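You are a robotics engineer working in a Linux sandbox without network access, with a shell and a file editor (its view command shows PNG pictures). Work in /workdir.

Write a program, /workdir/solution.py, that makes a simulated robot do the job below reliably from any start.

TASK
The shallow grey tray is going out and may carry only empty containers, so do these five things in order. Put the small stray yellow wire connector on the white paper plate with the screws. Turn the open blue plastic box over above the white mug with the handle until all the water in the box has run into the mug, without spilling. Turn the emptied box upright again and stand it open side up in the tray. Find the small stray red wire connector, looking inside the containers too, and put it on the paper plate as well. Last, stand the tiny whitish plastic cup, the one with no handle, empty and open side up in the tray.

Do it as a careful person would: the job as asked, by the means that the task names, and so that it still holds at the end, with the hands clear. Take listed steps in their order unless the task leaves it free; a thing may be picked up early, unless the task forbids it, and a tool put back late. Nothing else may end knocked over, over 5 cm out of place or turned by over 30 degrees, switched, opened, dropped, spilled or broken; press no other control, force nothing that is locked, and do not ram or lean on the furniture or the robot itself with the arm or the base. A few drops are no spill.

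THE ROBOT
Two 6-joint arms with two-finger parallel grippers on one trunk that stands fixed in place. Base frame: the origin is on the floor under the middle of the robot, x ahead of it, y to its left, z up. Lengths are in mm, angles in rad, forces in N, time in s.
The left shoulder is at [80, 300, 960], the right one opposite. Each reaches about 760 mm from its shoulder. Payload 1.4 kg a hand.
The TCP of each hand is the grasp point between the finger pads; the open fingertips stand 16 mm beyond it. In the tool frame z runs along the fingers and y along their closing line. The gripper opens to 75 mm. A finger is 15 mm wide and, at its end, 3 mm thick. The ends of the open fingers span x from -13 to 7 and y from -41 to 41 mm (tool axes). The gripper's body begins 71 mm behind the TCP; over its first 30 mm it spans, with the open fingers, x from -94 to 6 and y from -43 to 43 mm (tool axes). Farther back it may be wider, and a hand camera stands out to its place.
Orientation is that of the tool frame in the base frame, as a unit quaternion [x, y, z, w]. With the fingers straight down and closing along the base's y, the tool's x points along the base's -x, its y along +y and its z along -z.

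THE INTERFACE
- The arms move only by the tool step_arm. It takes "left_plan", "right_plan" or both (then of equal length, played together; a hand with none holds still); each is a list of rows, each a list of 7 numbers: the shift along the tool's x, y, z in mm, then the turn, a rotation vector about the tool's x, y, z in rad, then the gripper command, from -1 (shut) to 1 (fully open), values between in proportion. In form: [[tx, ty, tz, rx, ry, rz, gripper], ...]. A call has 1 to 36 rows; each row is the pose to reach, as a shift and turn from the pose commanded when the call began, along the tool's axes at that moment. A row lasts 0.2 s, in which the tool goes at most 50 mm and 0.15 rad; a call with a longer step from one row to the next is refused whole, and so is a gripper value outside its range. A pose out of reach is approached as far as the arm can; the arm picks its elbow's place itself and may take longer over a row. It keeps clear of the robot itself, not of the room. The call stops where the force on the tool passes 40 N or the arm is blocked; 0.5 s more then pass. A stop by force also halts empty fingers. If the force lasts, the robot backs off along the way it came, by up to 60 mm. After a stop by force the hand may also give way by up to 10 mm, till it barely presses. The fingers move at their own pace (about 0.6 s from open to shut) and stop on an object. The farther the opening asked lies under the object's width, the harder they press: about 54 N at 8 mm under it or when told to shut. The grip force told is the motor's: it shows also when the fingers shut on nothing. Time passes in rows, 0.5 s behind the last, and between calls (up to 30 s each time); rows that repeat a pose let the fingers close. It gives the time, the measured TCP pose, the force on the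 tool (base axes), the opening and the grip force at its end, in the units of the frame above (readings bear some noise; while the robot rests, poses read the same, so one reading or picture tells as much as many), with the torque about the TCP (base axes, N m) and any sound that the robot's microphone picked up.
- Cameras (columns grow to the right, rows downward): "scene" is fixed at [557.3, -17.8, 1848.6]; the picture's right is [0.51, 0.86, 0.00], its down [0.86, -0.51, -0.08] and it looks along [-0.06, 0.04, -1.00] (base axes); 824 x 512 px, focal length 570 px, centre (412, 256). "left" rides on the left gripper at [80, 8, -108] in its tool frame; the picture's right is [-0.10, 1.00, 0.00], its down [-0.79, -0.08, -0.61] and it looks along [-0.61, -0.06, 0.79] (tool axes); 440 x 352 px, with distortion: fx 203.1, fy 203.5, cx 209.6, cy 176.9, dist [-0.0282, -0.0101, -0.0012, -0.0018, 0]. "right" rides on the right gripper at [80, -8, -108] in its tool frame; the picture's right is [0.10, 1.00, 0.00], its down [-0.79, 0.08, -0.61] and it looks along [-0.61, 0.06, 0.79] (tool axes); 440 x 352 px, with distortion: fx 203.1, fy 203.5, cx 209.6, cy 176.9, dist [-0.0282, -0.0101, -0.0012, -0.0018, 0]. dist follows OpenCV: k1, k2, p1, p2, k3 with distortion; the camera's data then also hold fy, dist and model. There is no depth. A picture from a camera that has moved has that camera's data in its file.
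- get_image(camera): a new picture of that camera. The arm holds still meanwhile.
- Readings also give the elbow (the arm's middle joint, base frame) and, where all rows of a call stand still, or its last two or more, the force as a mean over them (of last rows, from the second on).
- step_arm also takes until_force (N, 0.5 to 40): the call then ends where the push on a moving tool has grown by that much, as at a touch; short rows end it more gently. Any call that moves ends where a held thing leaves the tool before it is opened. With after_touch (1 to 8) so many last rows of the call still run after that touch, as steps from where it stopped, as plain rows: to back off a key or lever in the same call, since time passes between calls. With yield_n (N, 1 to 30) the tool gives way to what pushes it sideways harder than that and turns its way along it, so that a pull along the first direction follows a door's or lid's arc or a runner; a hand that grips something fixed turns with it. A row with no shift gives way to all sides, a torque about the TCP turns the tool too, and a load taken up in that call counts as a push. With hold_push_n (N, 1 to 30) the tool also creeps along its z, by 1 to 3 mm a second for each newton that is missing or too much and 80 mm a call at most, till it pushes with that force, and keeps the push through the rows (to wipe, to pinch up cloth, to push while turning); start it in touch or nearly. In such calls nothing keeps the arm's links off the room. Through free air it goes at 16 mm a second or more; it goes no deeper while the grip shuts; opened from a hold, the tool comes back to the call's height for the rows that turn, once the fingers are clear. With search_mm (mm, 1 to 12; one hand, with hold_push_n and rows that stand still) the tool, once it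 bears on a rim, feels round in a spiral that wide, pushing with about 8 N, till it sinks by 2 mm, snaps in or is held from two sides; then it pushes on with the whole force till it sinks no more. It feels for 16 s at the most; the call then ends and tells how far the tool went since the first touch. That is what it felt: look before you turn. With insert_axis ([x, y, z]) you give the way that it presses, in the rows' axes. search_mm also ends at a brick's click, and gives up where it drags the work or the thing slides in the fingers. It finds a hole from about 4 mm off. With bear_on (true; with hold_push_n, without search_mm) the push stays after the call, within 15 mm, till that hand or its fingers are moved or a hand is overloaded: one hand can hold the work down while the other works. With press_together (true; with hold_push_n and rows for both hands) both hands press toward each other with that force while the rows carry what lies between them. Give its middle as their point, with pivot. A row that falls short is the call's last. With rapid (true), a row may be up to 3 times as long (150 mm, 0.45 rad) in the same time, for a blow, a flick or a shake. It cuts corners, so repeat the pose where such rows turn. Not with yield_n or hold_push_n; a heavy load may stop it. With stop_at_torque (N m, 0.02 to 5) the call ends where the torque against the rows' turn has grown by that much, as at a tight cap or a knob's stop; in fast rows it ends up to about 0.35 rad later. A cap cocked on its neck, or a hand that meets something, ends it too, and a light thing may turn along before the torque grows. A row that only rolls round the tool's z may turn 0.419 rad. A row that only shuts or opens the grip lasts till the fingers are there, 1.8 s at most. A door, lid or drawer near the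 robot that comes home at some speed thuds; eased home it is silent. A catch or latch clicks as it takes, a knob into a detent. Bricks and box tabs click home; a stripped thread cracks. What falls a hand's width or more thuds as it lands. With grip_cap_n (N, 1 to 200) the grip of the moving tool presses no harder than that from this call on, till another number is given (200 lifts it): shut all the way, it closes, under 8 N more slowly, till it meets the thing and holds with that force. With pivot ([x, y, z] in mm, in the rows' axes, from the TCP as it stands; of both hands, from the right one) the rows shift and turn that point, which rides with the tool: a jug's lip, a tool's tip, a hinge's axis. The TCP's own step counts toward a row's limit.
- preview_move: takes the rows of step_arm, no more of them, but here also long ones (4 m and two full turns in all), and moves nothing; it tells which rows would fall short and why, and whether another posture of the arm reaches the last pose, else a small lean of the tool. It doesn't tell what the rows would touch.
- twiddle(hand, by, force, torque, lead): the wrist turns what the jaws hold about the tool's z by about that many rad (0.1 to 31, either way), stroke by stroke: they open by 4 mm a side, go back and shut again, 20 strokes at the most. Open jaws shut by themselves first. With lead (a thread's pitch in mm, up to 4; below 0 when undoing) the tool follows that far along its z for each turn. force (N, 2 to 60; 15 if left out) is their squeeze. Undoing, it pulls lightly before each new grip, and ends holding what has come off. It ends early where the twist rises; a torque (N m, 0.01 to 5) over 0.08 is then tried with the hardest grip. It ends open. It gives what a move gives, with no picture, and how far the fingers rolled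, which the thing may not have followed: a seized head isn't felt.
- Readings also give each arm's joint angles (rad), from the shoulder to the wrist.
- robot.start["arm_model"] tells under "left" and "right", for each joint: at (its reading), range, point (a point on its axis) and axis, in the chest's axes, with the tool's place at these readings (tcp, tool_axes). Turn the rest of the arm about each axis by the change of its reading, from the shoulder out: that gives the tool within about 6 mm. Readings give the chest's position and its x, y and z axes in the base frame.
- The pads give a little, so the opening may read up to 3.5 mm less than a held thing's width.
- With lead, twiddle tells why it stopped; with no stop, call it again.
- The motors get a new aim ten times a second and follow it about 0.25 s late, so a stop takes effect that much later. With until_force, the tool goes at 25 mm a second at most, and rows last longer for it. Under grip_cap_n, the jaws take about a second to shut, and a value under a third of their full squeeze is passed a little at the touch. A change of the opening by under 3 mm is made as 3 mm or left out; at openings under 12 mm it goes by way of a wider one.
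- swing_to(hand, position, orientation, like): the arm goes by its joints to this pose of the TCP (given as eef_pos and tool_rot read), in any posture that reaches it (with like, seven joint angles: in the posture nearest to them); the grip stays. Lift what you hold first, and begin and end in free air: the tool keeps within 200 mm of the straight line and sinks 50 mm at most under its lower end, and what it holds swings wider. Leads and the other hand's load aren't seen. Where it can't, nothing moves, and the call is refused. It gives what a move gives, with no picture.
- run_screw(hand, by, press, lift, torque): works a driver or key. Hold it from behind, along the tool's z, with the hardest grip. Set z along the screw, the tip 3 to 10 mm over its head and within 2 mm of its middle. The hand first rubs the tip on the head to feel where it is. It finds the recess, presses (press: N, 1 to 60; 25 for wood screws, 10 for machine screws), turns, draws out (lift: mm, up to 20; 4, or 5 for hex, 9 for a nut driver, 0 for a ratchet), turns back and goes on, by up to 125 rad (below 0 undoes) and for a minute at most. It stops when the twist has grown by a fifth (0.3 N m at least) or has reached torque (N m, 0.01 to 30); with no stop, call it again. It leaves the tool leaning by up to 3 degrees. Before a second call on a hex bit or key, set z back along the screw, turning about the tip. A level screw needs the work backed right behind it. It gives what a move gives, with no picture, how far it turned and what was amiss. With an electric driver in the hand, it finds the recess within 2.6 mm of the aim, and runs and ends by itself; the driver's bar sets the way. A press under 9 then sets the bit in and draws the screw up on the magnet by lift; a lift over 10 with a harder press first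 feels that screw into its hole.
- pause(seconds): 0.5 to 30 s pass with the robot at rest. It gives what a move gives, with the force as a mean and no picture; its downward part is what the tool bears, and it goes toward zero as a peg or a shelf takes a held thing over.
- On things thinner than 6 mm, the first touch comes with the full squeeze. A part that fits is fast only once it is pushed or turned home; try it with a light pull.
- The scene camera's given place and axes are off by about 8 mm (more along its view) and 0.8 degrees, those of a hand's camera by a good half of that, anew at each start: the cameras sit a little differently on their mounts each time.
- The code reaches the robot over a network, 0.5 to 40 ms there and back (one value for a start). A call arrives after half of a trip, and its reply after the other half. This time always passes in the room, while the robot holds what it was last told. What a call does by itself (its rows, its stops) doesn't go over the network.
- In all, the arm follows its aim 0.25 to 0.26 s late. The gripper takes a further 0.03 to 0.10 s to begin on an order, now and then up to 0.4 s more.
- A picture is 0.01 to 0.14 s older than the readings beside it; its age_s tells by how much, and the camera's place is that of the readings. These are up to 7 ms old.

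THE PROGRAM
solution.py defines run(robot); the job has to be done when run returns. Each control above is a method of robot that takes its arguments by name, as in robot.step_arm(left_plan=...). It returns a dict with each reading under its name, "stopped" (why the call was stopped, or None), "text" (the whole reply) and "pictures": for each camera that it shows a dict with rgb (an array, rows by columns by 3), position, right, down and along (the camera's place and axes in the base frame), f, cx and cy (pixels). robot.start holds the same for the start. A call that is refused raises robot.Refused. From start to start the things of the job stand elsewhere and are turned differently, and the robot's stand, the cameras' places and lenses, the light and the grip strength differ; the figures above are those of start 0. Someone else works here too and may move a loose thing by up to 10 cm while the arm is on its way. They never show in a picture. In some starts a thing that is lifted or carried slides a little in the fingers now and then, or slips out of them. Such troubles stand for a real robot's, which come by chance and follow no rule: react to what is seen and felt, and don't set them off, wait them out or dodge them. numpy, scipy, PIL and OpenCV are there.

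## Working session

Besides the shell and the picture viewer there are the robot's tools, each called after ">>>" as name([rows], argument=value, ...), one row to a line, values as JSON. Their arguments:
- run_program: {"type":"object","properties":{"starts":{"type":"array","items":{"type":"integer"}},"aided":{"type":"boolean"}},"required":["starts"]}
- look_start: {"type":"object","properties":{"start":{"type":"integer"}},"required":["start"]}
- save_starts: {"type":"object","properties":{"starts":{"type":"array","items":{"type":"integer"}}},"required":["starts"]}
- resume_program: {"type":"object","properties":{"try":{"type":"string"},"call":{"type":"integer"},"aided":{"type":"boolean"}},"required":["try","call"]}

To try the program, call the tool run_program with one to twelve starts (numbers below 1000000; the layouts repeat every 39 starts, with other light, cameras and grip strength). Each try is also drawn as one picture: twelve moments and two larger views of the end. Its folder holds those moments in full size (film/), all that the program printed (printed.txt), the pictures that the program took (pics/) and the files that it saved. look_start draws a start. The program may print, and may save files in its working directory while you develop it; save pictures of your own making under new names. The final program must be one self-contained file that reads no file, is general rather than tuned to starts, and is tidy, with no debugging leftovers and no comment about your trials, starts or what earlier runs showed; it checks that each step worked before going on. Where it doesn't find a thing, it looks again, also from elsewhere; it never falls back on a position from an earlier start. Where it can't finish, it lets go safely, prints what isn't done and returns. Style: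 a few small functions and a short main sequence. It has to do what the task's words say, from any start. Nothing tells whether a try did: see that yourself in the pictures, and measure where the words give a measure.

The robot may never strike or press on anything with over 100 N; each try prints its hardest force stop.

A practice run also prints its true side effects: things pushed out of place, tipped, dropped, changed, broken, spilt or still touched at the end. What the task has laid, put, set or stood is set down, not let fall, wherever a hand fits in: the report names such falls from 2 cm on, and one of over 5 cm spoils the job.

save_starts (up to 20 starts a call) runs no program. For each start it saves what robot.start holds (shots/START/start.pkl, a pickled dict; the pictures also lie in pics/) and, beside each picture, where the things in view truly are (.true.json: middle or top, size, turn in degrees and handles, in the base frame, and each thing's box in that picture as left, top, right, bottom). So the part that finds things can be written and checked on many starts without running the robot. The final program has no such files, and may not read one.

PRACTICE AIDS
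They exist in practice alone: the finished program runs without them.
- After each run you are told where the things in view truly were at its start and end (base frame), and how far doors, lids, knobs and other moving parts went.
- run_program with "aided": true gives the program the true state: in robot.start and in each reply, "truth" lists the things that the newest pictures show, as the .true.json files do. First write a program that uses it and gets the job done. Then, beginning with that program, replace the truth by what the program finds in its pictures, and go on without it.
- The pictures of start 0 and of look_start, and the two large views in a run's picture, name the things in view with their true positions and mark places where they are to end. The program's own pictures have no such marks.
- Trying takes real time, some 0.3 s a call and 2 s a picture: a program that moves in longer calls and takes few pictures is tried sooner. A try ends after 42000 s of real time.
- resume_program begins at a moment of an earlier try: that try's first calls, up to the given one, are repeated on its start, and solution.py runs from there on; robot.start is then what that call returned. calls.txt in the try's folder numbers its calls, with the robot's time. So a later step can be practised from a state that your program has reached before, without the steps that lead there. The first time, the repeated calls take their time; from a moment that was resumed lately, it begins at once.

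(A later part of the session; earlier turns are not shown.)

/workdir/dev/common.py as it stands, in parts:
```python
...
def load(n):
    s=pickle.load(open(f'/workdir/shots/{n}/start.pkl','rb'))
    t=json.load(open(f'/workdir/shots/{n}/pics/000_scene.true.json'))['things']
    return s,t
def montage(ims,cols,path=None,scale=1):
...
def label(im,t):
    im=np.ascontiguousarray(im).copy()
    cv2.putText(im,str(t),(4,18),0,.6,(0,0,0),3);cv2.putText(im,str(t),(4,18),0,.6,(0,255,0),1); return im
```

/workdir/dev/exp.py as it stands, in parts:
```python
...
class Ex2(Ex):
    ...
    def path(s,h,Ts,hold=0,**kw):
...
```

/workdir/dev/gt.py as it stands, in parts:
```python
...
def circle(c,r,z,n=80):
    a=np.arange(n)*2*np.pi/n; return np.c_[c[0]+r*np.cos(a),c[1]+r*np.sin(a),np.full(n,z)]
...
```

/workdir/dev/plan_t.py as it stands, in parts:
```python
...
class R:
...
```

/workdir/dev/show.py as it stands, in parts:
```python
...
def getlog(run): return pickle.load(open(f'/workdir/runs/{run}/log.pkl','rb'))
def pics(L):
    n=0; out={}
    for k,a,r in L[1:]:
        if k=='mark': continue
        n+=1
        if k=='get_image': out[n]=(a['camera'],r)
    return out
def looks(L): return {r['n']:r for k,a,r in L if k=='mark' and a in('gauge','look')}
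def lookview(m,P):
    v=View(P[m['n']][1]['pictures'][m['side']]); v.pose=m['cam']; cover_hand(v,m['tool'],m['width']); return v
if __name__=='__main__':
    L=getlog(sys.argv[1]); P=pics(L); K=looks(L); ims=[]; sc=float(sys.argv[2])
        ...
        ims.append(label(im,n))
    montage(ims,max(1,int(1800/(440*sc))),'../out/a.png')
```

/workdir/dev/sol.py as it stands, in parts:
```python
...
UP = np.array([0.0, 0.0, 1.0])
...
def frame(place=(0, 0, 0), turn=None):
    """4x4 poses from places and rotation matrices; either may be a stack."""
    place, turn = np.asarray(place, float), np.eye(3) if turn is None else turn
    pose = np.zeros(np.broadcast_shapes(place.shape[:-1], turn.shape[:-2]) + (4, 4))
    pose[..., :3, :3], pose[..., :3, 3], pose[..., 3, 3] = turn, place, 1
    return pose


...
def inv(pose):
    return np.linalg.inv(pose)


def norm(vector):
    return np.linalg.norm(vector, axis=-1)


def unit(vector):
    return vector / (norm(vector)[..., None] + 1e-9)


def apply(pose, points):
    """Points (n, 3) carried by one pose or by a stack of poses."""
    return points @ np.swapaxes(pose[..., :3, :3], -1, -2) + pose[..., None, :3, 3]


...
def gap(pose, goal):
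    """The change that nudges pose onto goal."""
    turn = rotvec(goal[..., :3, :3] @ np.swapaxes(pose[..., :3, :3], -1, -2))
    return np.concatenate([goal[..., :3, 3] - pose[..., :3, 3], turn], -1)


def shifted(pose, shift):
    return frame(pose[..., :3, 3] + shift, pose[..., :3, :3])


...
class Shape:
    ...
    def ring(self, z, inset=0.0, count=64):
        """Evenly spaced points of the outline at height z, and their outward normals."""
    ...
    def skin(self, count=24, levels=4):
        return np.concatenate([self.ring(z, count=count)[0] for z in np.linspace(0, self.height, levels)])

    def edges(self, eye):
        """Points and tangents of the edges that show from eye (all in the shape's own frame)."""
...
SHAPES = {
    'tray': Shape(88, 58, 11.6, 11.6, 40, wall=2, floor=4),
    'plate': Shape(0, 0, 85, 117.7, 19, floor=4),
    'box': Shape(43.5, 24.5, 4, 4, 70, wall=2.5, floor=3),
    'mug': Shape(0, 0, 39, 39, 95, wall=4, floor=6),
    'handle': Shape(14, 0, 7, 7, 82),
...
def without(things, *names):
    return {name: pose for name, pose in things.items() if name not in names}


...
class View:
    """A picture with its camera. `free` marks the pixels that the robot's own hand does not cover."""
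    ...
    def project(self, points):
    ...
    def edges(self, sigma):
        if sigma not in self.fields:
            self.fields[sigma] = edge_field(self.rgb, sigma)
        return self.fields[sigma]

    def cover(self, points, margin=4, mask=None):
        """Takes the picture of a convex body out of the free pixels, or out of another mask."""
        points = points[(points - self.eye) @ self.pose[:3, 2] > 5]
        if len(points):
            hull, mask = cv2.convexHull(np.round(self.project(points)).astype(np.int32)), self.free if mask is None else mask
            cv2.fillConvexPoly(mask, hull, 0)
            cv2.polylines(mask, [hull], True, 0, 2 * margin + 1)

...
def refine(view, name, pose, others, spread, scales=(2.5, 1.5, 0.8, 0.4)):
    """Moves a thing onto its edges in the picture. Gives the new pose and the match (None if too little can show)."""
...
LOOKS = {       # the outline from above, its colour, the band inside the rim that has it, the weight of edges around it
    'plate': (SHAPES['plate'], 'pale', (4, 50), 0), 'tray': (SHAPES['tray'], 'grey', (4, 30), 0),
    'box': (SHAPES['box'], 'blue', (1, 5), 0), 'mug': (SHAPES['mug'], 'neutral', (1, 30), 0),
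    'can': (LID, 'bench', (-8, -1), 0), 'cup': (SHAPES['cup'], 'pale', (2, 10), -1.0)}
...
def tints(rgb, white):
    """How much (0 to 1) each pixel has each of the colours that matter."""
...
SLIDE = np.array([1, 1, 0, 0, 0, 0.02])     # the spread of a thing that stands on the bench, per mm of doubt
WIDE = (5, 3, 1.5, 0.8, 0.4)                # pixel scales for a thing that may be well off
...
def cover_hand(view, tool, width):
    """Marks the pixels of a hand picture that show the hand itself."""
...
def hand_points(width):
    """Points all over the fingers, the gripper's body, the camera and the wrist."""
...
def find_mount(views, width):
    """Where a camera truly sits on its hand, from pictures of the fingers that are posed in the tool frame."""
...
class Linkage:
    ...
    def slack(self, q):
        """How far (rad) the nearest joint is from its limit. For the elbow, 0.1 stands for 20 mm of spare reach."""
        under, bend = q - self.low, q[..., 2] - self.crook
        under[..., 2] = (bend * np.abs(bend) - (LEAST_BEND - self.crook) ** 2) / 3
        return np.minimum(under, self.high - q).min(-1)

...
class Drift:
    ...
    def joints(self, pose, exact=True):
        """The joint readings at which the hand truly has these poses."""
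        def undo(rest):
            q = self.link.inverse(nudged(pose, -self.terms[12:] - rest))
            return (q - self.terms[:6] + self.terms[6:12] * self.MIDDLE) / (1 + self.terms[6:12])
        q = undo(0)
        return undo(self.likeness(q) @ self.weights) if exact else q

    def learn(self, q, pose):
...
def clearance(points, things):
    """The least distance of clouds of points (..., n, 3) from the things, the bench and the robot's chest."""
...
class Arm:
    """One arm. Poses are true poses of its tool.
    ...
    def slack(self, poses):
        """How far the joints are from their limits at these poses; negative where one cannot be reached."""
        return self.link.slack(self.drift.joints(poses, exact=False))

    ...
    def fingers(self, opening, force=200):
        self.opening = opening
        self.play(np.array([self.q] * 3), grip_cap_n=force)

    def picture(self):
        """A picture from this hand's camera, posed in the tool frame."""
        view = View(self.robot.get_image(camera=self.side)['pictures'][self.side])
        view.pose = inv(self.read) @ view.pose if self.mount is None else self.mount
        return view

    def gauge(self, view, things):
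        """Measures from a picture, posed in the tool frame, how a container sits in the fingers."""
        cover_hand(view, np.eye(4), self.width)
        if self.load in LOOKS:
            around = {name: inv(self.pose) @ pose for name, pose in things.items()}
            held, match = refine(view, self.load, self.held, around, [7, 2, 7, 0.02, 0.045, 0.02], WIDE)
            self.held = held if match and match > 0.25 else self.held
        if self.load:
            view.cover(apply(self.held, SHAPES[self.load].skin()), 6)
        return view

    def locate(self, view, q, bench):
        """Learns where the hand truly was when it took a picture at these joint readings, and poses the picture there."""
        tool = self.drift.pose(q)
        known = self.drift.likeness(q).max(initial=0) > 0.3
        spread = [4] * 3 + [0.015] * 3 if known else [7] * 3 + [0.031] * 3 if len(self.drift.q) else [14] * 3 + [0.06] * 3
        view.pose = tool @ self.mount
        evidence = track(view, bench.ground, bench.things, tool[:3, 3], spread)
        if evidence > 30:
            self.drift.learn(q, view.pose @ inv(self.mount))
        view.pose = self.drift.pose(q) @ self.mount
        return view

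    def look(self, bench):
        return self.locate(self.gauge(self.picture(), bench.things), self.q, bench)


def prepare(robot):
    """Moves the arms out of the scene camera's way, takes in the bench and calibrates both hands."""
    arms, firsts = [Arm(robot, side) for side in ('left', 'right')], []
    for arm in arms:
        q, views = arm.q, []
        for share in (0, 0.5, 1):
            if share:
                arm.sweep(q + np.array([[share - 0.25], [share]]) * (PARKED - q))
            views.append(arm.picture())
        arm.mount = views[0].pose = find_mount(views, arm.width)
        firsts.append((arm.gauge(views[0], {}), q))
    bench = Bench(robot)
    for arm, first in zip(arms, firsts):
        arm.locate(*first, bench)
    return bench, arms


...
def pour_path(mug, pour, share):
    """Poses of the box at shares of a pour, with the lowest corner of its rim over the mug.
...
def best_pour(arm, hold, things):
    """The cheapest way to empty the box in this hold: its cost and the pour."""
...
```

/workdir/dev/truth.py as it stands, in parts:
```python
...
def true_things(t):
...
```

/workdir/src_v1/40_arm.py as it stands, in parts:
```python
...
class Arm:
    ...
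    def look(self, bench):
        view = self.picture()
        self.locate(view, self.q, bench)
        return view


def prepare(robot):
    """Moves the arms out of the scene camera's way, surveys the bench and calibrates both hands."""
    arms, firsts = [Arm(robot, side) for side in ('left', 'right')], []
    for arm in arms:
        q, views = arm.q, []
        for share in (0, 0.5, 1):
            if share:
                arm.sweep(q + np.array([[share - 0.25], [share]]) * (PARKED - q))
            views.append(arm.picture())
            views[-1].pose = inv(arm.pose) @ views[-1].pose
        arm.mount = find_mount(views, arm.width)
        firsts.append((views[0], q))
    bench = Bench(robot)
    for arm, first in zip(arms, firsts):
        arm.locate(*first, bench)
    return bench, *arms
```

View /workdir/out/a.png

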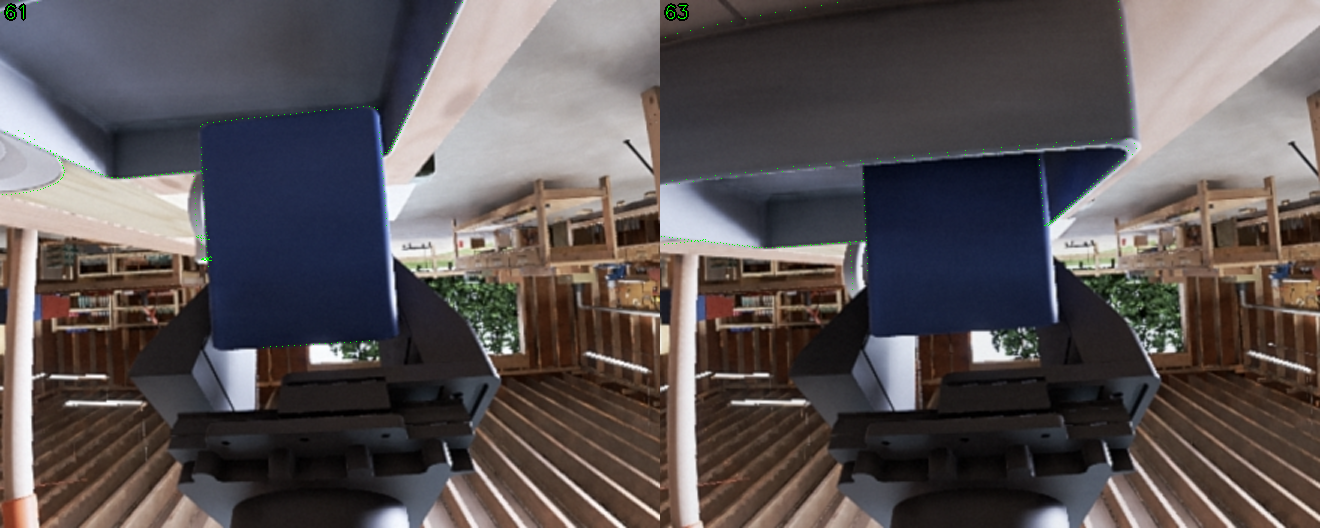

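```bash
cd /workdir/dev; cat common.py; cat > t.py <<'E'
from show import *
L=getlog('010_start44'); P=pics(L); K=looks(L); ims=[]
for n in (61,63):
    m=K[n]; v=lookview(m,P); im=v.rgb.copy(); im[v.free<0.5]=im[v.free<0.5]//2+np.array([100,0,0],np.uint8)
    pose=m['tool']@m['held']; p,t=SHAPES['box'].edges(apply(inv(pose),v.eye[None])[0]); print(apply(inv(pose),v.eye[None]))
    im=cv2.resize(im,None,fx=1.5,fy=1.5)
    for u in (v.project(apply(pose,p))+.5)*1.5-.5: cv2.circle(im,tuple(np.round(u).astype(int)),1,(0,255,0),-1)
    ims.append(im)
montage(ims,2,'../out/a.png')
E
python3 t.py
```

```text
import pickle, json, numpy as np, cv2
def load(n):
    s=pickle.load(open(f'/workdir/shots/{n}/start.pkl','rb'))
    t=json.load(open(f'/workdir/shots/{n}/pics/000_scene.true.json'))['things']
    return s,t
def montage(ims,cols,path=None,scale=1):
    h=max(i.shape[0] for i in ims); w=max(i.shape[1] for i in ims)
    rows=(len(ims)+cols-1)//cols
    M=np.zeros((rows*h,cols*w,3),np.uint8)
    for k,i in enumerate(ims):
        M[k//cols*h:k//cols*h+i.shape[0],k%cols*w:k%cols*w+i.shape[1]]=i
    if scale!=1: M=cv2.resize(M,None,fx=scale,fy=scale,interpolation=cv2.INTER_AREA if scale<1 else cv2.INTER_CUBIC)
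    if path: cv2.imwrite(path,M[...,::-1])
    return M
def label(im,t):
    im=np.ascontiguousarray(im).copy()
    cv2.putText(im,str(t),(4,18),0,.6,(0,0,0),3);cv2.putText(im,str(t),(4,18),0,.6,(0,255,0),1); return im
[[138.5 -10.5  48.9]]
[[139.2 -11.   43.8]]
```

View /workdir/out/a.png

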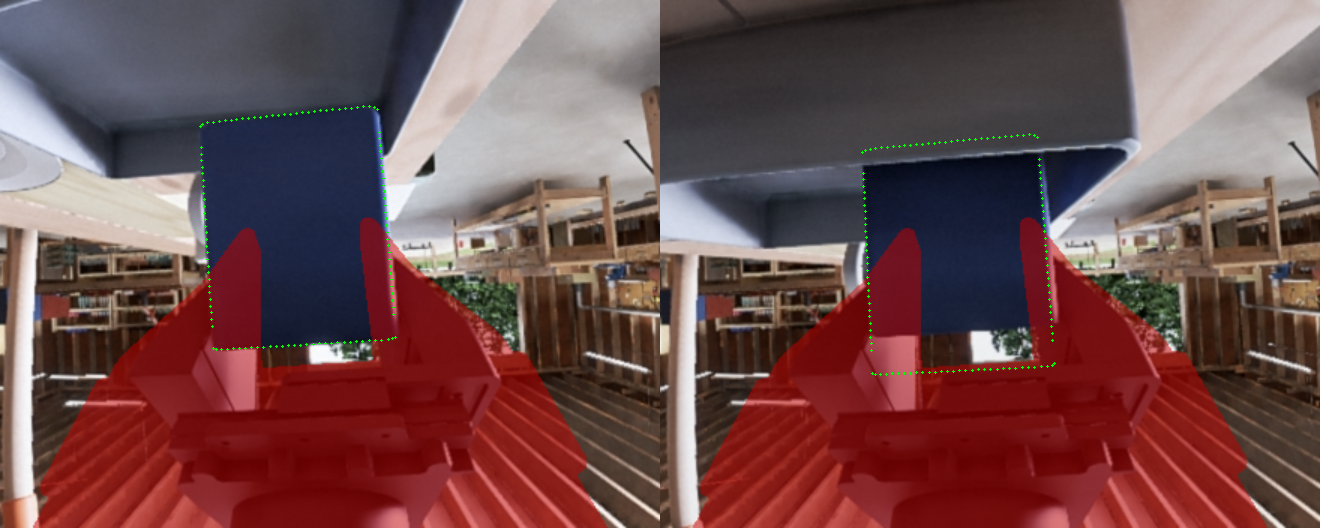

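```bash
cd /workdir/dev; cat > gv.py <<'E'
from show import *
def tile(run,n,held=None,sc=1.6,L=None):
    L=L or getlog(run); P=pics(L); K=looks(L)
    m=K[n]; v=lookview(m,P); im=v.rgb.copy()
    pose=m['tool']@(m['held'] if held is None else held); p,t=SHAPES[m['load']].edges(apply(inv(pose),v.eye[None])[0])
    im=cv2.resize(im,None,fx=sc,fy=sc)
    for u in (v.project(apply(pose,p))+.5)*sc-.5: cv2.circle(im,tuple(np.round(u).astype(int)),1,(0,255,0),-1)
    return label(im[int(60*sc):int(270*sc),int(90*sc):int(330*sc)],'%s %d'%(run[9:],n))
if __name__=='__main__':
    ims=[]
    for run in ('010_start41','010_start46','010_start49'):
        L=getlog(run); ns=[r['n'] for k,a,r in L if k=='mark' and a=='gauge' and r['load']=='cup']
        ims+=[tile(run,n,L=L) for n in ns[:3]]
    montage(ims,3,'../out/a.png')
E
python3 gv.py; grep -h "gauge\|slide\|fingers" ../runs/010_start41/trace.txt | tail -10
```

```text
121 249  slide (-0.2 0.1 0.7) F (-0 -1 2)
122 252  fingers (0, 5) 51.5 4.7
123 254  slide (0.5 -2.5 1.4) F (-0 -1 -2)
124 254   gauge 0.48 (-0.2 0.3 1.4) (-0.0 0.3 0.7) tilt 0
126 259   gauge 0.41 (-0.8 2.1 -1.9) (-3.2 0.5 0.8) tilt 3
127 262  slide (-0.7 0.3 -1.1) F (0 -1 1)
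128 262   gauge 0.41 (-0.9 -3.3 -15.7) (0.3 14.1 -0.4) tilt 14
129 265  slide (8.7 5.3 9.1) F (1 1 2)
130 266  fingers (69,) 68.9 0.1
131 269  slide (-8.0 -5.2 -14.0) F (0 0 -2)
```

View /workdir/out/a.png

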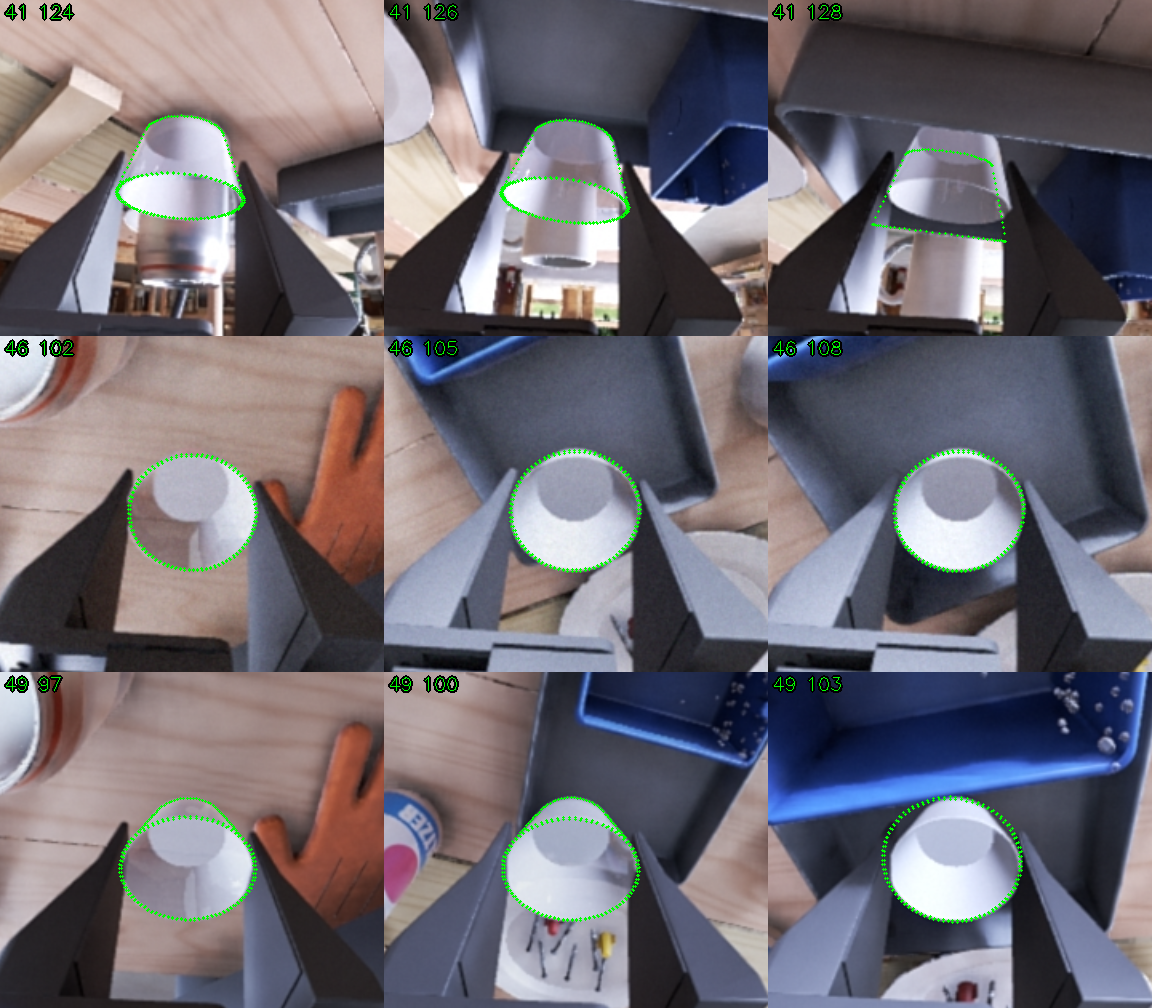

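```bash
cd /workdir; python3 - <<'E'
p='/workdir/src/20_vision.py'; s=open(p).read()
s=s.replace('''    def cover(self, points, margin=4, mask=None):''','''    def only(self, tint):
        """A copy in which all that lacks a tint is plain grey."""
        view = copy.copy(self)
        view.rgb, view.fields = 150 + (self.rgb - 150.0) * tint[..., None], {}
        return view

    def cover(self, points, margin=4, mask=None):''')
open(p,'w').write(s)
p='/workdir/src/40_arm.py'; s=open(p).read()
a=s.index('    def gauge(self, view, things):'); b=s.index('    def locate(self')
s=s[:a]+'''    def gauge(self, view, bench):
        """Measures from a picture, posed in the tool frame, how a container sits in the fingers."""
        view = view.only(tints(view.rgb, bench.white)['blue']) if self.load == 'box' else view
        around = {name: inv(self.pose) @ pose for name, pose in bench.things.items()}
        firm, firm_match = refine(view, self.load, self.held, around, [1.5, 1.5, 1.5, 0.02, 0.02, 0.02])
        slid, slid_match = refine(view, self.load, self.held, around, [6, 2, 6, 0.02, 0.045, 0.02], WIDE)
        if firm_match and slid_match and max(firm_match, slid_match) > 0.25:
            self.held = slid if slid_match > firm_match + 0.12 else firm

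'''+s[b:]
s=s.replace('''        view.pose = tool @ self.mount
        evidence''','''        view.pose = tool @ self.mount
        cover_hand(view, tool, self.width)
        if self.load:
            view.cover(apply(tool @ self.held, SHAPES[self.load].skin()), 6)
        evidence''')
s=s.replace('''        return self.locate(self.gauge(self.picture(), bench.things), self.q, bench)
''','''        view = self.picture()
        if self.load in LOOKS:
            self.gauge(view, bench)
        return self.locate(view, self.q, bench)
''')
s=s.replace('''        arm.mount = views[0].pose = find_mount(views, arm.width)
        firsts.append((arm.gauge(views[0], {}), q))
''','''        arm.mount = find_mount(views, arm.width)
        firsts.append((views[0], q))
''')
open(p,'w').write(s)
E
cd dev; python3 build.py; cat > gt2.py <<'E'
from gv import *
import sol as S,glob,types
ims=[]
for d in sys.argv[1:]:
    run=d; L=getlog(run); P=pics(L); line=run[9:]+':'; prev=None; white=[r['white'] for k,a,r in L if k=='mark' and a=='survey'][0]; last=None
    for k,a,r in L:
        if k=='mark' and a=='gauge':
            chained=last is not None and np.allclose(last,r['before']); held=prev if chained else r['before']; last=r['held']
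            v=View(P[r['n']][1]['pictures'][r['side']]); v.pose=r['mount']
            arm=types.SimpleNamespace(load=r['load'],held=held,pose=r['tool']); b=types.SimpleNamespace(white=white,things=r['things'])
            M=[]; old=S.refine
            def rf(*a,**k): x=old(*a,**k); M.append(x[1] or 0); return x
            S.refine=rf; S.Arm.gauge(arm,v,b); S.refine=old
            e=gap(held,arm.held); prev=arm.held
            big=norm(e[:3])>3 or norm(e[3:])>0.05
            line+=' %s%d:%.0f/%.0f'%(r['load'][0],r['n'],100*M[0],100*M[1])+('[%.0f %.0f %.0f|%.0f %.0f %.0f]'%(*e[:3],*np.degrees(e[3:])) if big else '')
            if big or max(M)<0.35: pickle.dump(tile(run,r['n'],arm.held,1.2,L),open(f'/tmp/g_{run}_{r["n"]}.pkl','wb'))
    print(line,flush=True)
E
rm -f /tmp/g_*; export OMP_NUM_THREADS=1; cd ../runs; A=$(ls -d 009_* 010_*); cd ../dev; (python3 gt2.py $(echo $A | cut -d' ' -f1-8) > /tmp/d1.txt 2>&1 & python3 gt2.py $(echo $A | cut -d' ' -f9-) > /tmp/d2.txt 2>&1; wait); cat /tmp/d1.txt /tmp/d2.txt; ls /tmp/g_* | wc -l
```

```text
1: b45:38/39[-2 3 4|-1 0 -0] b47:39/38 b51:40/40 b68:47/50 b70:56/57[1 2 1|-2 2 -1] b73:60/62[-2 -1 -1|2 -3 0] b75:63/63 b77:57/56 b79:59/59 b82:55/58[2 2 1|-2 3 -1] b84:53/53 b88:57/57 c123:32/32 c126:59/58 c130:64/63
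11: b43:49/47 b45:53/52 b48:65/65 b50:65/65 b52:59/59[0 0 4|-1 -2 -0] b54:60/59 b57:52/57 b59:56/57[4 -1 8|-0 -1 1] b61:55/55 c97:40/40 c99:45/45 c103:51/51
4: b41:54/54 b43:47/48 b48:37/38 b50:33/33 b52:31/32 b54:50/49 b57:44/46 b60:52/52 b62:59/61 c98:34/34 c101:46/46 c103:65/65
41: b42:54/54 b47:54/54 b50:55/55 b66:56/56 b69:57/56[1 3 1|-4 3 -1] b72:61/60[-2 -2 -0|3 -4 1] b75:62/62 b77:53/52 b81:48/56 b83:65/64[3 -1 1|0 5 1] b85:64/64 c124:45/44 c126:39/39[-1 2 -2|-4 1 2] c128:53/54
44: b43:50/50[-1 -1 -3|1 -2 -0] b45:65/65[2 1 2|-3 3 -1] b49:65/65[-2 -1 -1|2 -3 1] b53:66/66 b55:57/57 b59:65/65[2 1 2|-2 4 -1] b61:67/66 b63:70/70[2 -1 3|1 -1 1]
45: b41:57/57 b43:68/69[1 2 2|-3 2 -1] b47:65/65[-2 -1 -1|2 -3 0] b50:65/65 b52:61/61 b56:67/68[2 1 2|-2 4 -1] b58:68/68 b60:69/69
46: b47:50/50 b49:45/45 b52:46/45 b56:51/52 b58:52/54 b62:48/47 b64:51/51 b66:48/49 c102:34/38[-1 1 3|-2 -0 -1] c105:65/66[-1 -1 -0|3 -3 1] c108:69/69
47: b44:61/62 b46:57/56 b50:61/60[-2 -1 -1|2 -4 0] b54:62/62 b56:58/58 b60:55/55[-2 2 6|-2 0 -1] b62:71/71 b65:63/63 c97:30/30[1 1 -1|-4 1 1] c99:62/63 c101:66/67
48: b41:53/52 b43:68/67 b46:62/63 b50:63/63 b52:62/62 b56:67/67[1 1 2|-2 2 -1] b58:65/65 b60:63/63 c93:37/37[-2 1 2|-1 -0 1] c95:65/65 c98:68/68
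49: b41:53/53 b43:55/55 b47:45/44 b51:36/36 b53:48/49 b57:55/55 b60:70/70[2 0 2|-1 4 -0] b63:67/67 c97:35/36 c100:44/44 c103:63/63
51: b39:71/71 b41:65/65 b45:68/68[-2 -0 -1|2 -3 0] b49:65/65 b51:64/64 b55:64/63[1 1 2|-2 3 -0] b57:70/70 b60:70/70 c96:37/37 c99:58/57 c101:64/64
52: b46:57/57 b49:56/56[3 0 1|-0 -1 -0] b53:46/46 b56:44/44 b58:43/44[-1 -2 1|2 -0 2] b62:55/55 b64:4/56[12 0 6|-0 4 -0] b67:59/59 c105:60/59 c107:44/44 c110:53/53
53: b43:67/67 b46:49/52[1 -0 3|1 -4 -0] b50:38/37[1 -0 4|-0 -1 0] b54:36/36 b56:39/39
66: b43:38/38 b45:38/37 b48:42/43 b67:52/54 b69:60/61[2 2 1|-3 3 -1] b73:62/62[-1 -1 -1|2 -3 1] b76:63/63 b78:56/56 b82:61/61[0 2 6|-3 1 -1] b84:69/69 b86:68/68[2 -1 5|1 -2 1] c128:44/44 c130:43/43 c133:62/62
76: b47:32/32 b49:43/45[-1 1 5|-1 -3 -0] b52:44/43 b69:48/48 b71:62/63[1 1 2|-2 4 -1] b75:65/66[-1 0 1|1 -5 1] b79:64/64 b81:51/51 b85:62/63[1 1 3|-2 3 -1] b87:64/64 b90:61/60 c127:43/43 c130:55/55[2 1 -3|-1 5 0] c133:60/60
47
```

```bash
cd /workdir/dev; python3 - <<'E'
from common import *
import os
names=['010_start52_64','009_start11_59','010_start44_63','010_start47_60','009_start1_45','010_start66_86','010_start76_130','010_start46_102','010_start41_126','009_start4_52']
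montage([pickle.load(open(f'/tmp/g_{n}.pkl','rb')) for n in names if os.path.exists(f'/tmp/g_{n}.pkl')],5,'../out/a.png')
E
```

```text
(no output)
```

View /workdir/out/a.png

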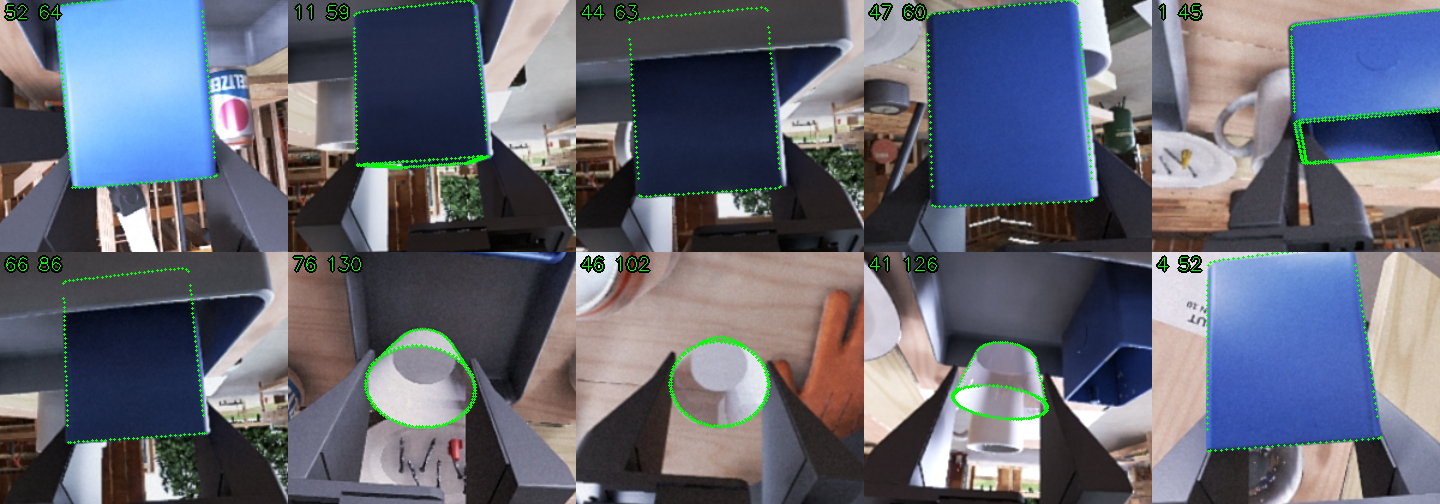

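```bash
cd /workdir/runs; for d in 009_* 010_*; do echo -n "$d: "; grep -o "^[0-9]* \|[a-z]* [0-9.]*/[0-9.-]* MOVED [0-9]*" $d/trace.txt | grep MOVED | awk '{printf "%s%s ",$1,$4}'; echo -n " || mug: "; grep "check mug" $d/trace.txt | awk '{printf "%s%s%s ",$5,$6,$7}'; echo; done; ls 010_start53; cat 010_start53/printed.txt | tail -30 | cut -c1-300 | grep -v "^  \|Trace"
```

```text
009_start1: pla6 yel5 box4 box4 red3  || mug: 0.54(1.50.9) 
009_start11: cup6 cup5  || mug: 0.48(1.61.0) 
009_start4: pla4 box5 pla6 red8  || mug: -(0.00.0) 
010_start41: box6 cup9 cup11  || mug: 0.39(-1.3-1.0) 0.50(0.50.3) 
010_start44: box5 cup6  || mug: 0.45(0.50.8) 0.51(-0.40.2) 
010_start45: cup9 can101 red255  || mug: 0.28(0.2-2.1) 0.50(-0.5-0.8) 
010_start46: pla8 yel7  || mug: 0.40(0.00.8) 0.50(0.30.4) 
010_start47: pla5 red4 box4  || mug: 0.42(-1.2-0.4) 0.50(1.20.8) 
010_start48: pla6 cup3 red6 cup5  || mug: 0.31(3.62.5) 0.42(-3.1-4.9) 
010_start49: pla4 yel5 mug5 cup4  || mug: 0.59(1.6-4.4) -(0.00.0) 
010_start51: pla7 red3  || mug: 0.38(0.6-0.6) 0.50(-0.9-2.1) 
010_start52: pla4 mug5 pla4  || mug: 0.55(-0.0-5.7) 0.42(-0.20.4) 
010_start53: pla7 yel3  || mug: -(0.00.0) 0.23(-1.5-3.6) 
010_start66: yel4 box9 box5 cup6  || mug: 0.40(0.11.2) 0.47(0.30.2) 
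010_start76: pla7 yel3 box4 pla5 red5  || mug: 0.51(0.60.4) 0.51(0.90.6) 
calls.txt
film
film.png
log.pkl
pics
printed.txt
solution.py
trace.txt
58 124   ! None ["left hand out of reach, approached as far as the arm can: row 22 (row 22: the arm can't take that pose from this posture; short by 3.0 mm and 0.07 rad)"]
Refused: row 1 steps farther than a row can; nothing moved

During handling of the above exception, another exception occurred:

Refused: row 1 steps farther than a row can; nothing moved
58 124 real 837
```

```bash
cd /workdir/dev; cat > t.py <<'E'
from show import *
import glob
for d in sorted(glob.glob('/workdir/runs/009_*')+glob.glob('/workdir/runs/010_*')):
    run=d.split('/')[-1]; L=getlog(run); n=int(run.split('start')[1]); th=true_things(load(n%39)[1]); P=pics(L)
    true=(th['red'][:3,3]-th['cup'][:3,3]); line='%3d true %s'%(n,true); look=None; k2=0
    for k,a,r in L:
        if k=='mark' and a=='look': look=r
        if k=='mark' and a=='check' and r['name']=='red' and k2<2:
            k2+=1; T=look['things']; v=lookview(look,P); est=T['red'][:3,3]+r['e'][:3]
            cup,m=refine(v,'cup',T['cup'],T,6*SLIDE,WIDE)
            fw=unit((est-v.eye)*[1,1,0]); sd=np.cross(UP,fw); f=lambda x:'(%4.1f %4.1f)'%(x@fw,x@sd)
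            if k2==1: line+=' survey '+f(T['red'][:3,3]-T['cup'][:3,3]-true)
            line+=' | el %2.0f red %s cup %s %.2f'%(np.degrees(np.arcsin(unit(v.eye-est)[2])),f(est-T['cup'][:3,3]-true),f(cup[:3,3]-T['cup'][:3,3]),m or 0)
    print(line)
E
python3 t.py; cat truth.py | head -40
```

```text
  1 true [0. 0. 4.] survey ( 0.3 -0.7) | el 52 red (-1.3  0.5) cup (-0.6  0.3) 0.38 | el 44 red (-4.9  0.5) cup ( 0.2  0.8) 0.25
 11 true [0. 0. 4.] survey ( 0.9  1.1) | el 45 red (-5.6 -0.3) cup ( 0.6  0.5) 0.26 | el 35 red (-8.0 -0.9) cup (-0.5 -0.4) 0.27
  4 true [0. 0. 4.] survey ( 1.6 -1.1) | el 50 red (-0.0  0.0) cup ( 0.1  0.1) 0.37 | el 45 red (-3.7  0.7) cup (-0.4 -0.0) 0.33
 41 true [0. 0. 4.] survey ( 0.5  0.1) | el 44 red (-5.1 -0.4) cup ( 1.2  0.7) 0.26 | el 33 red (-5.1 -0.5) cup ( 1.1  1.3) 0.24
 44 true [0. 0. 4.] survey (-0.3  0.7) | el 49 red (-1.8  0.0) cup ( 0.3  0.7) 0.30 | el 40 red (-5.3  0.2) cup (-0.4 -0.4) 0.28
 45 true [0. 0. 4.] survey ( 0.4 -0.9) | el 47 red (-4.4  0.8) cup ( 0.1  0.5) 0.33 | el 38 red (-7.1  1.6) cup ( 0.4  1.5) 0.33
 46 true [0. 0. 4.] survey ( 0.0 -0.1) | el 53 red (-1.3  0.4) cup ( 0.2 -0.1) 0.50 | el 45 red (-2.9  0.2) cup ( 0.2  0.0) 0.53
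 47 true [0. 0. 4.] survey ( 1.3  0.1) | el 49 red (-3.1  0.5) cup ( 0.3  0.7) 0.34 | el 40 red (-6.0  0.7) cup (29.9  4.3) 0.13
 48 true [0. 0. 4.] survey (-0.2 -0.8) | el 50 red (-3.0  0.7) cup ( 0.7  1.9) 0.29 | el 42 red (-7.1  1.7) cup ( 0.6  2.7) 0.27
 49 true [0. 0. 4.] survey (-0.2 -1.0) | el 56 red (-0.6 -0.1) cup (-0.3 -0.4) 0.54 | el 49 red (-2.8 -0.1) cup (-0.2 -0.2) 0.54
 51 true [0. 0. 4.] survey ( 0.5  0.9) | el 51 red ( 2.0  0.5) cup ( 0.1  0.3) 0.43 | el 45 red (-3.7  0.7) cup (-0.1  0.5) 0.38
 52 true [0. 0. 4.] survey (-1.7 -0.7) | el 56 red (-0.1 -0.5) cup (-0.6 -0.9) 0.54 | el 47 red (-1.5 -0.1) cup (-0.3 -0.3) 0.56
 53 true [0. 0. 4.]
 66 true [0. 0. 4.] survey ( 2.1  0.1) | el 45 red (-4.5  0.7) cup ( 0.4 -0.3) 0.24 | el 34 red (-7.7  0.5) cup (22.5  6.8) 0.15
 76 true [0. 0. 4.] survey ( 0.2 -0.8) | el 52 red ( 1.0  0.6) cup (-0.0  0.3) 0.45 | el 44 red (-4.7  0.7) cup (-1.0  0.2) 0.35
from sol import *
def true_things(t):
    out={}
    for x in t:
        n=x['name']
        if 'foot_top_z' not in x: continue
        p=frame([*x['centre'][:2],x['foot_top_z'][0]],about('z',np.radians(x.get('yaw',0))))
        if n=='fixings tray': out['tray']=p
        if n=='paper plate': out['plate']=p
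        if n=='single outlet box': out['box']=p@frame(turn=about('z',np.pi/2))
        if n=='mug': out['mug']=p@frame([-19,0,0]); out['handle']=p@frame([37,0,0])
        if n=='small cup': out['cup']=p
        if n=='drink can': out['can']=p
    cons=[x for x in t if x['name']=='wire connector']
    for x in cons:
        p=frame([*x['centre'][:2],x['foot_top_z'][0]],about('z',np.radians(x.get('yaw',0))))
        out['red' if 'cup' in out and norm(p[:2,3]-out['cup'][:2,3])<30 else 'yellow']=p
    return out
def draw(view,things,sc=2,names=None,im=None,col=(0,255,0)):
    if im is None: im=cv2.resize(view.rgb,None,fx=sc,fy=sc,interpolation=cv2.INTER_CUBIC)
    for n,p in things.items():
        if names and n not in names: continue
        for u in (view.project(outline(view,n,p,things)[0])+.5)*sc-.5: cv2.circle(im,(int(round(u[0])),int(round(u[1]))),0,col,-1)
    return im
def true_scene(view,things):
    for sc in((5,3,2,1.2),(1.5,.8,.4),(.8,.4,.2)):
        P=[outline(view,n,things[n],things) for n in('tray','plate','box','mug','cup') if n in things]
        piv=np.array([500,0,760.]); cue=EdgeCue(view,*[np.concatenate(p) for p in zip(*P)],piv)
        ch=align([cue],[20,20,20,.02,.02,.02],sc); D=nudged(frame(piv),ch)@frame(-piv); view.pose=inv(D)@view.pose
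    return view
```

```bash
cd /workdir/dev; cat > t.py <<'E'
from show import *
ims=[]
for run in ('010_start45','010_start41','010_start49'):
    L=getlog(run); P=pics(L); k2=0
    for k,a,r in L:
        if k=='mark' and a=='look': look=r
        if k=='mark' and a=='check' and r['name']=='red' and k2<2:
            k2+=1; T=look['things']; v=lookview(look,P); sc=5
            true=frame(T['cup'][:3,3]+[0,0,4]); c=v.project(true[:3,3]+[0,0,12]).astype(int)
            im=cv2.resize(v.rgb,None,fx=sc,fy=sc,interpolation=cv2.INTER_CUBIC)
            for pose,col in((true,(0,255,0)),(shifted(T['red'],r['e'][:3]),(0,0,255))):
                h=cv2.convexHull(np.round((v.project(apply(pose,CONNECTOR.skin(levels=2)))+.5)*sc).astype(np.int32)); cv2.polylines(im,[h],True,col,1)
            for u in (v.project(apply(T['cup'],SHAPES['cup'].ring(31)[0]))+.5)*sc: cv2.circle(im,tuple(np.round(u).astype(int)),1,(255,255,0),-1)
            ims.append(label(im[(c[1]-40)*sc:(c[1]+40)*sc,(c[0]-40)*sc:(c[0]+40)*sc],run[9:]))
montage(ims,3,'../out/a.png')
E
python3 t.py
```

```text
(no output)
```

View /workdir/out/a.png

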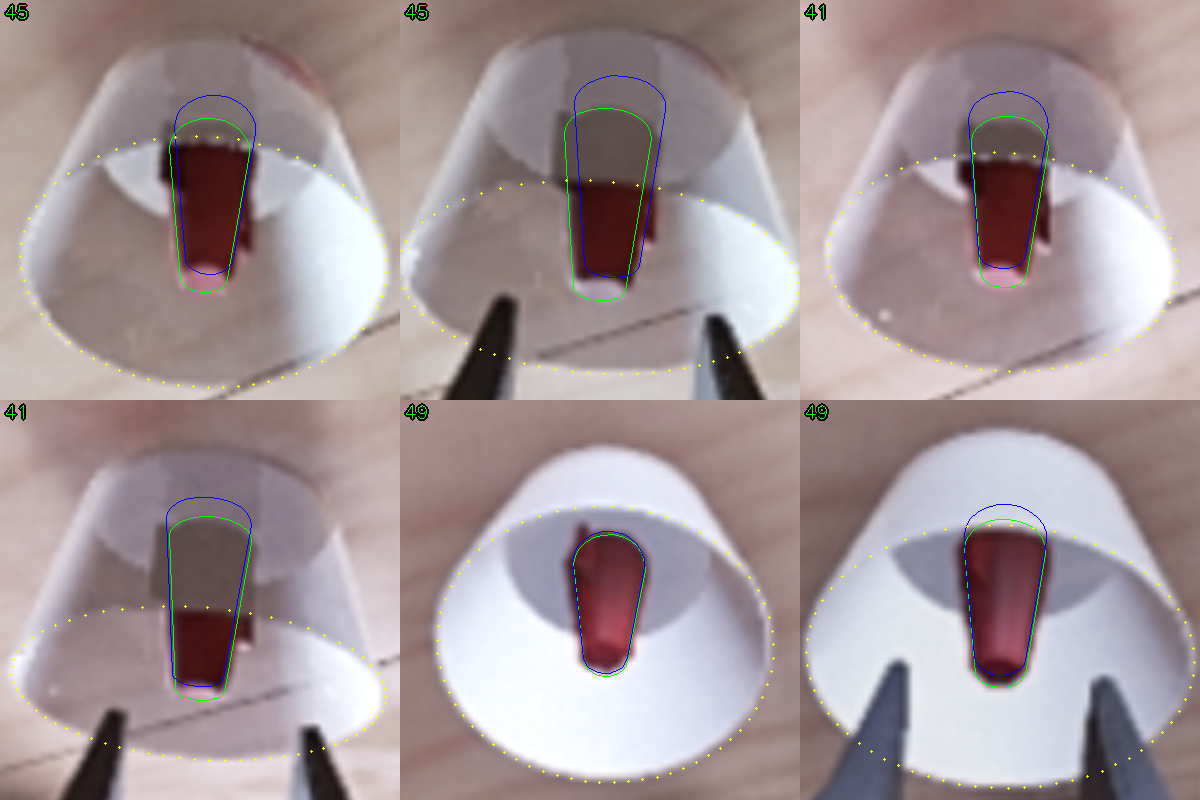

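```bash
cd /workdir/dev; sed -n 20,48p ../runs/010_start41/trace.txt | cut -c1-150; cat > t.py <<'E'
from show import *
from plan_t import R
L=getlog('010_start41'); K=looks(L); arm=Arm(R(L[0][2]),'left')
for k,a,r in L:
    if k=='mark' and a=='look' and r['side']=='left' and r['n']<=42: arm.drift.learn(r['q'],r['tool'])
m=K[42]; th=m['things']; print(th['mug'][:3,3],m['held'])
for dz in (0,):
    c,how=best_pour(arm,inv(m['held']),th); B=pour_path(th['mug'],how,np.linspace(0,1,11)); T=B@inv(m['held'])
    print(c,np.degrees(how),(100*arm.slack(T)).round(),clearance(apply(T,hand_points(57)),th),clearance(apply(B,SHAPES['box'].skin()),without(th,'mug')))
    print(np.degrees(arm.drift.joints(T)))
E
python3 t.py
```

```text
27 46  fingers (25,) 25.1 0.1
28 48  slide (-1.1 -0.2 -5.6) F (3 1 -1)
30 54 SURVEY pla 0.84/0.59, tra 1.11/0.62, box 0.98/0.57, mug 1.05/0.55, can 0.32/-, cup 0.48/0.46, yel 0.66/-, red 0.51/- blue 0.00
30 54 PICK box left 12.3 (180 -40 0) open 75.0
32 63  look l 205 (0.7 3.1 -4.7) 0.5 w 75.0
32 63   check box 0.49 (-0.1 0.0) 0.1 
34 66  slide (-0.3 0.3 0.2) F (1 1 -1)
35 66  look l 217 (1.0 -0.9 -0.9) 0.2 w 75.0
35 66   check box 0.49 (-0.6 0.1) -0.1 
39 72  slide (-0.7 -0.4 -1.6) F (6 0 -2)
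40 74  fingers (0, 200) 56.5 55.4
41 76  slide (0.4 -0.8 -2.8) F (-2 -0 -3)
42 76   gauge 0.53 (-0.9 -0.4 -0.9) (-0.2 -1.2 -0.4) tilt 1
42 76  look l 106 (0.6 -1.5 -2.9) 0.7 w 56.5
42 76 Setback: there is no way to turn the box over above the mug.
44 80 SURVEY pla 0.79/0.59, tra 1.13/0.63, mug 1.05/0.55, can 0.32/-, cup 0.47/0.46, yel 0.66/-, red 0.51/- 
44 80 Setback: there is no way to turn the box over above the mug.
47 88   gauge 0.52 (-0.0 -0.8 -0.0) (1.0 0.0 0.4) tilt 1
47 88  look l 103 (0.7 -0.2 -1.4) 0.6 w 56.5
49 91  slide (-1.8 0.6 -2.2) F (2 1 -3)
50 91   gauge 0.54 (0.4 -0.1 0.2) (0.0 0.5 0.3) tilt 1
50 91  look l 74 (1.7 0.5 0.2) 0.2 w 56.5
51 93  slide (0.0 -1.7 -0.8) F (10 2 -2)
52 94  fingers (75.0,) 75.0 0.1
53 97  slide (4.7 0.3 19.6) F (-9 -2 -0)
55 103 SURVEY pla 0.84/0.60, tra 1.11/0.62, box 0.99/0.58, mug 1.05/0.55, can 0.32/-, cup 0.47/0.46, yel 0.66/-, red 0.50/- blue 0.00
55 103 PICK box left 3.7 (180 -50 0) open 75.0
57 113  look l 212 (0.2 0.9 2.4) 0.4 w 75.0
57 113   check box 0.51 (-0.2 1.9) -0.4 
[657.3 160.5 747. ] [[ 0.8 -0.  -0.6 35. ]
 [-0.  -1.   0.  -0.4]
 [-0.6  0.  -0.8 23. ]
 [ 0.   0.   0.   1. ]]
inf [250.  70.  70. 105.] [16. 15. 13. 13. 14. 14. 14. 15. 17. 14.  7.] [44.5 41.9 41.  39.8 28.9 22.4 22.  22.2 16.8  7.   0.6] [43.  44.1 47.6 52.8 53.9 52.6 52.2 51.  49.4 47.4 46.4]
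[[ 20.   48.2  59.4  31.5 103.1  14.7]
 [ 17.4  48.5  57.6  33.9  93.   18.9]
 [ 14.5  49.2  56.1  35.2  82.8  22.8]
 [ 11.7  50.4  55.2  35.3  72.6  26.7]
 [  9.   52.5  56.8  31.8  62.5  30.8]
 [  6.4  55.   57.3  28.6  52.6  35.3]
 [  4.1  57.8  57.2  24.8  43.   40.9]
 [  2.2  60.5  57.9  18.5  33.8  48.4]
 [  0.6  63.2  60.1   7.1  25.3  59.7]
 [ -0.5  66.2  64.1 -14.4  18.4  79. ]
 [ -1.2  73.3  64.6 -49.6  14.8 111.5]]
```

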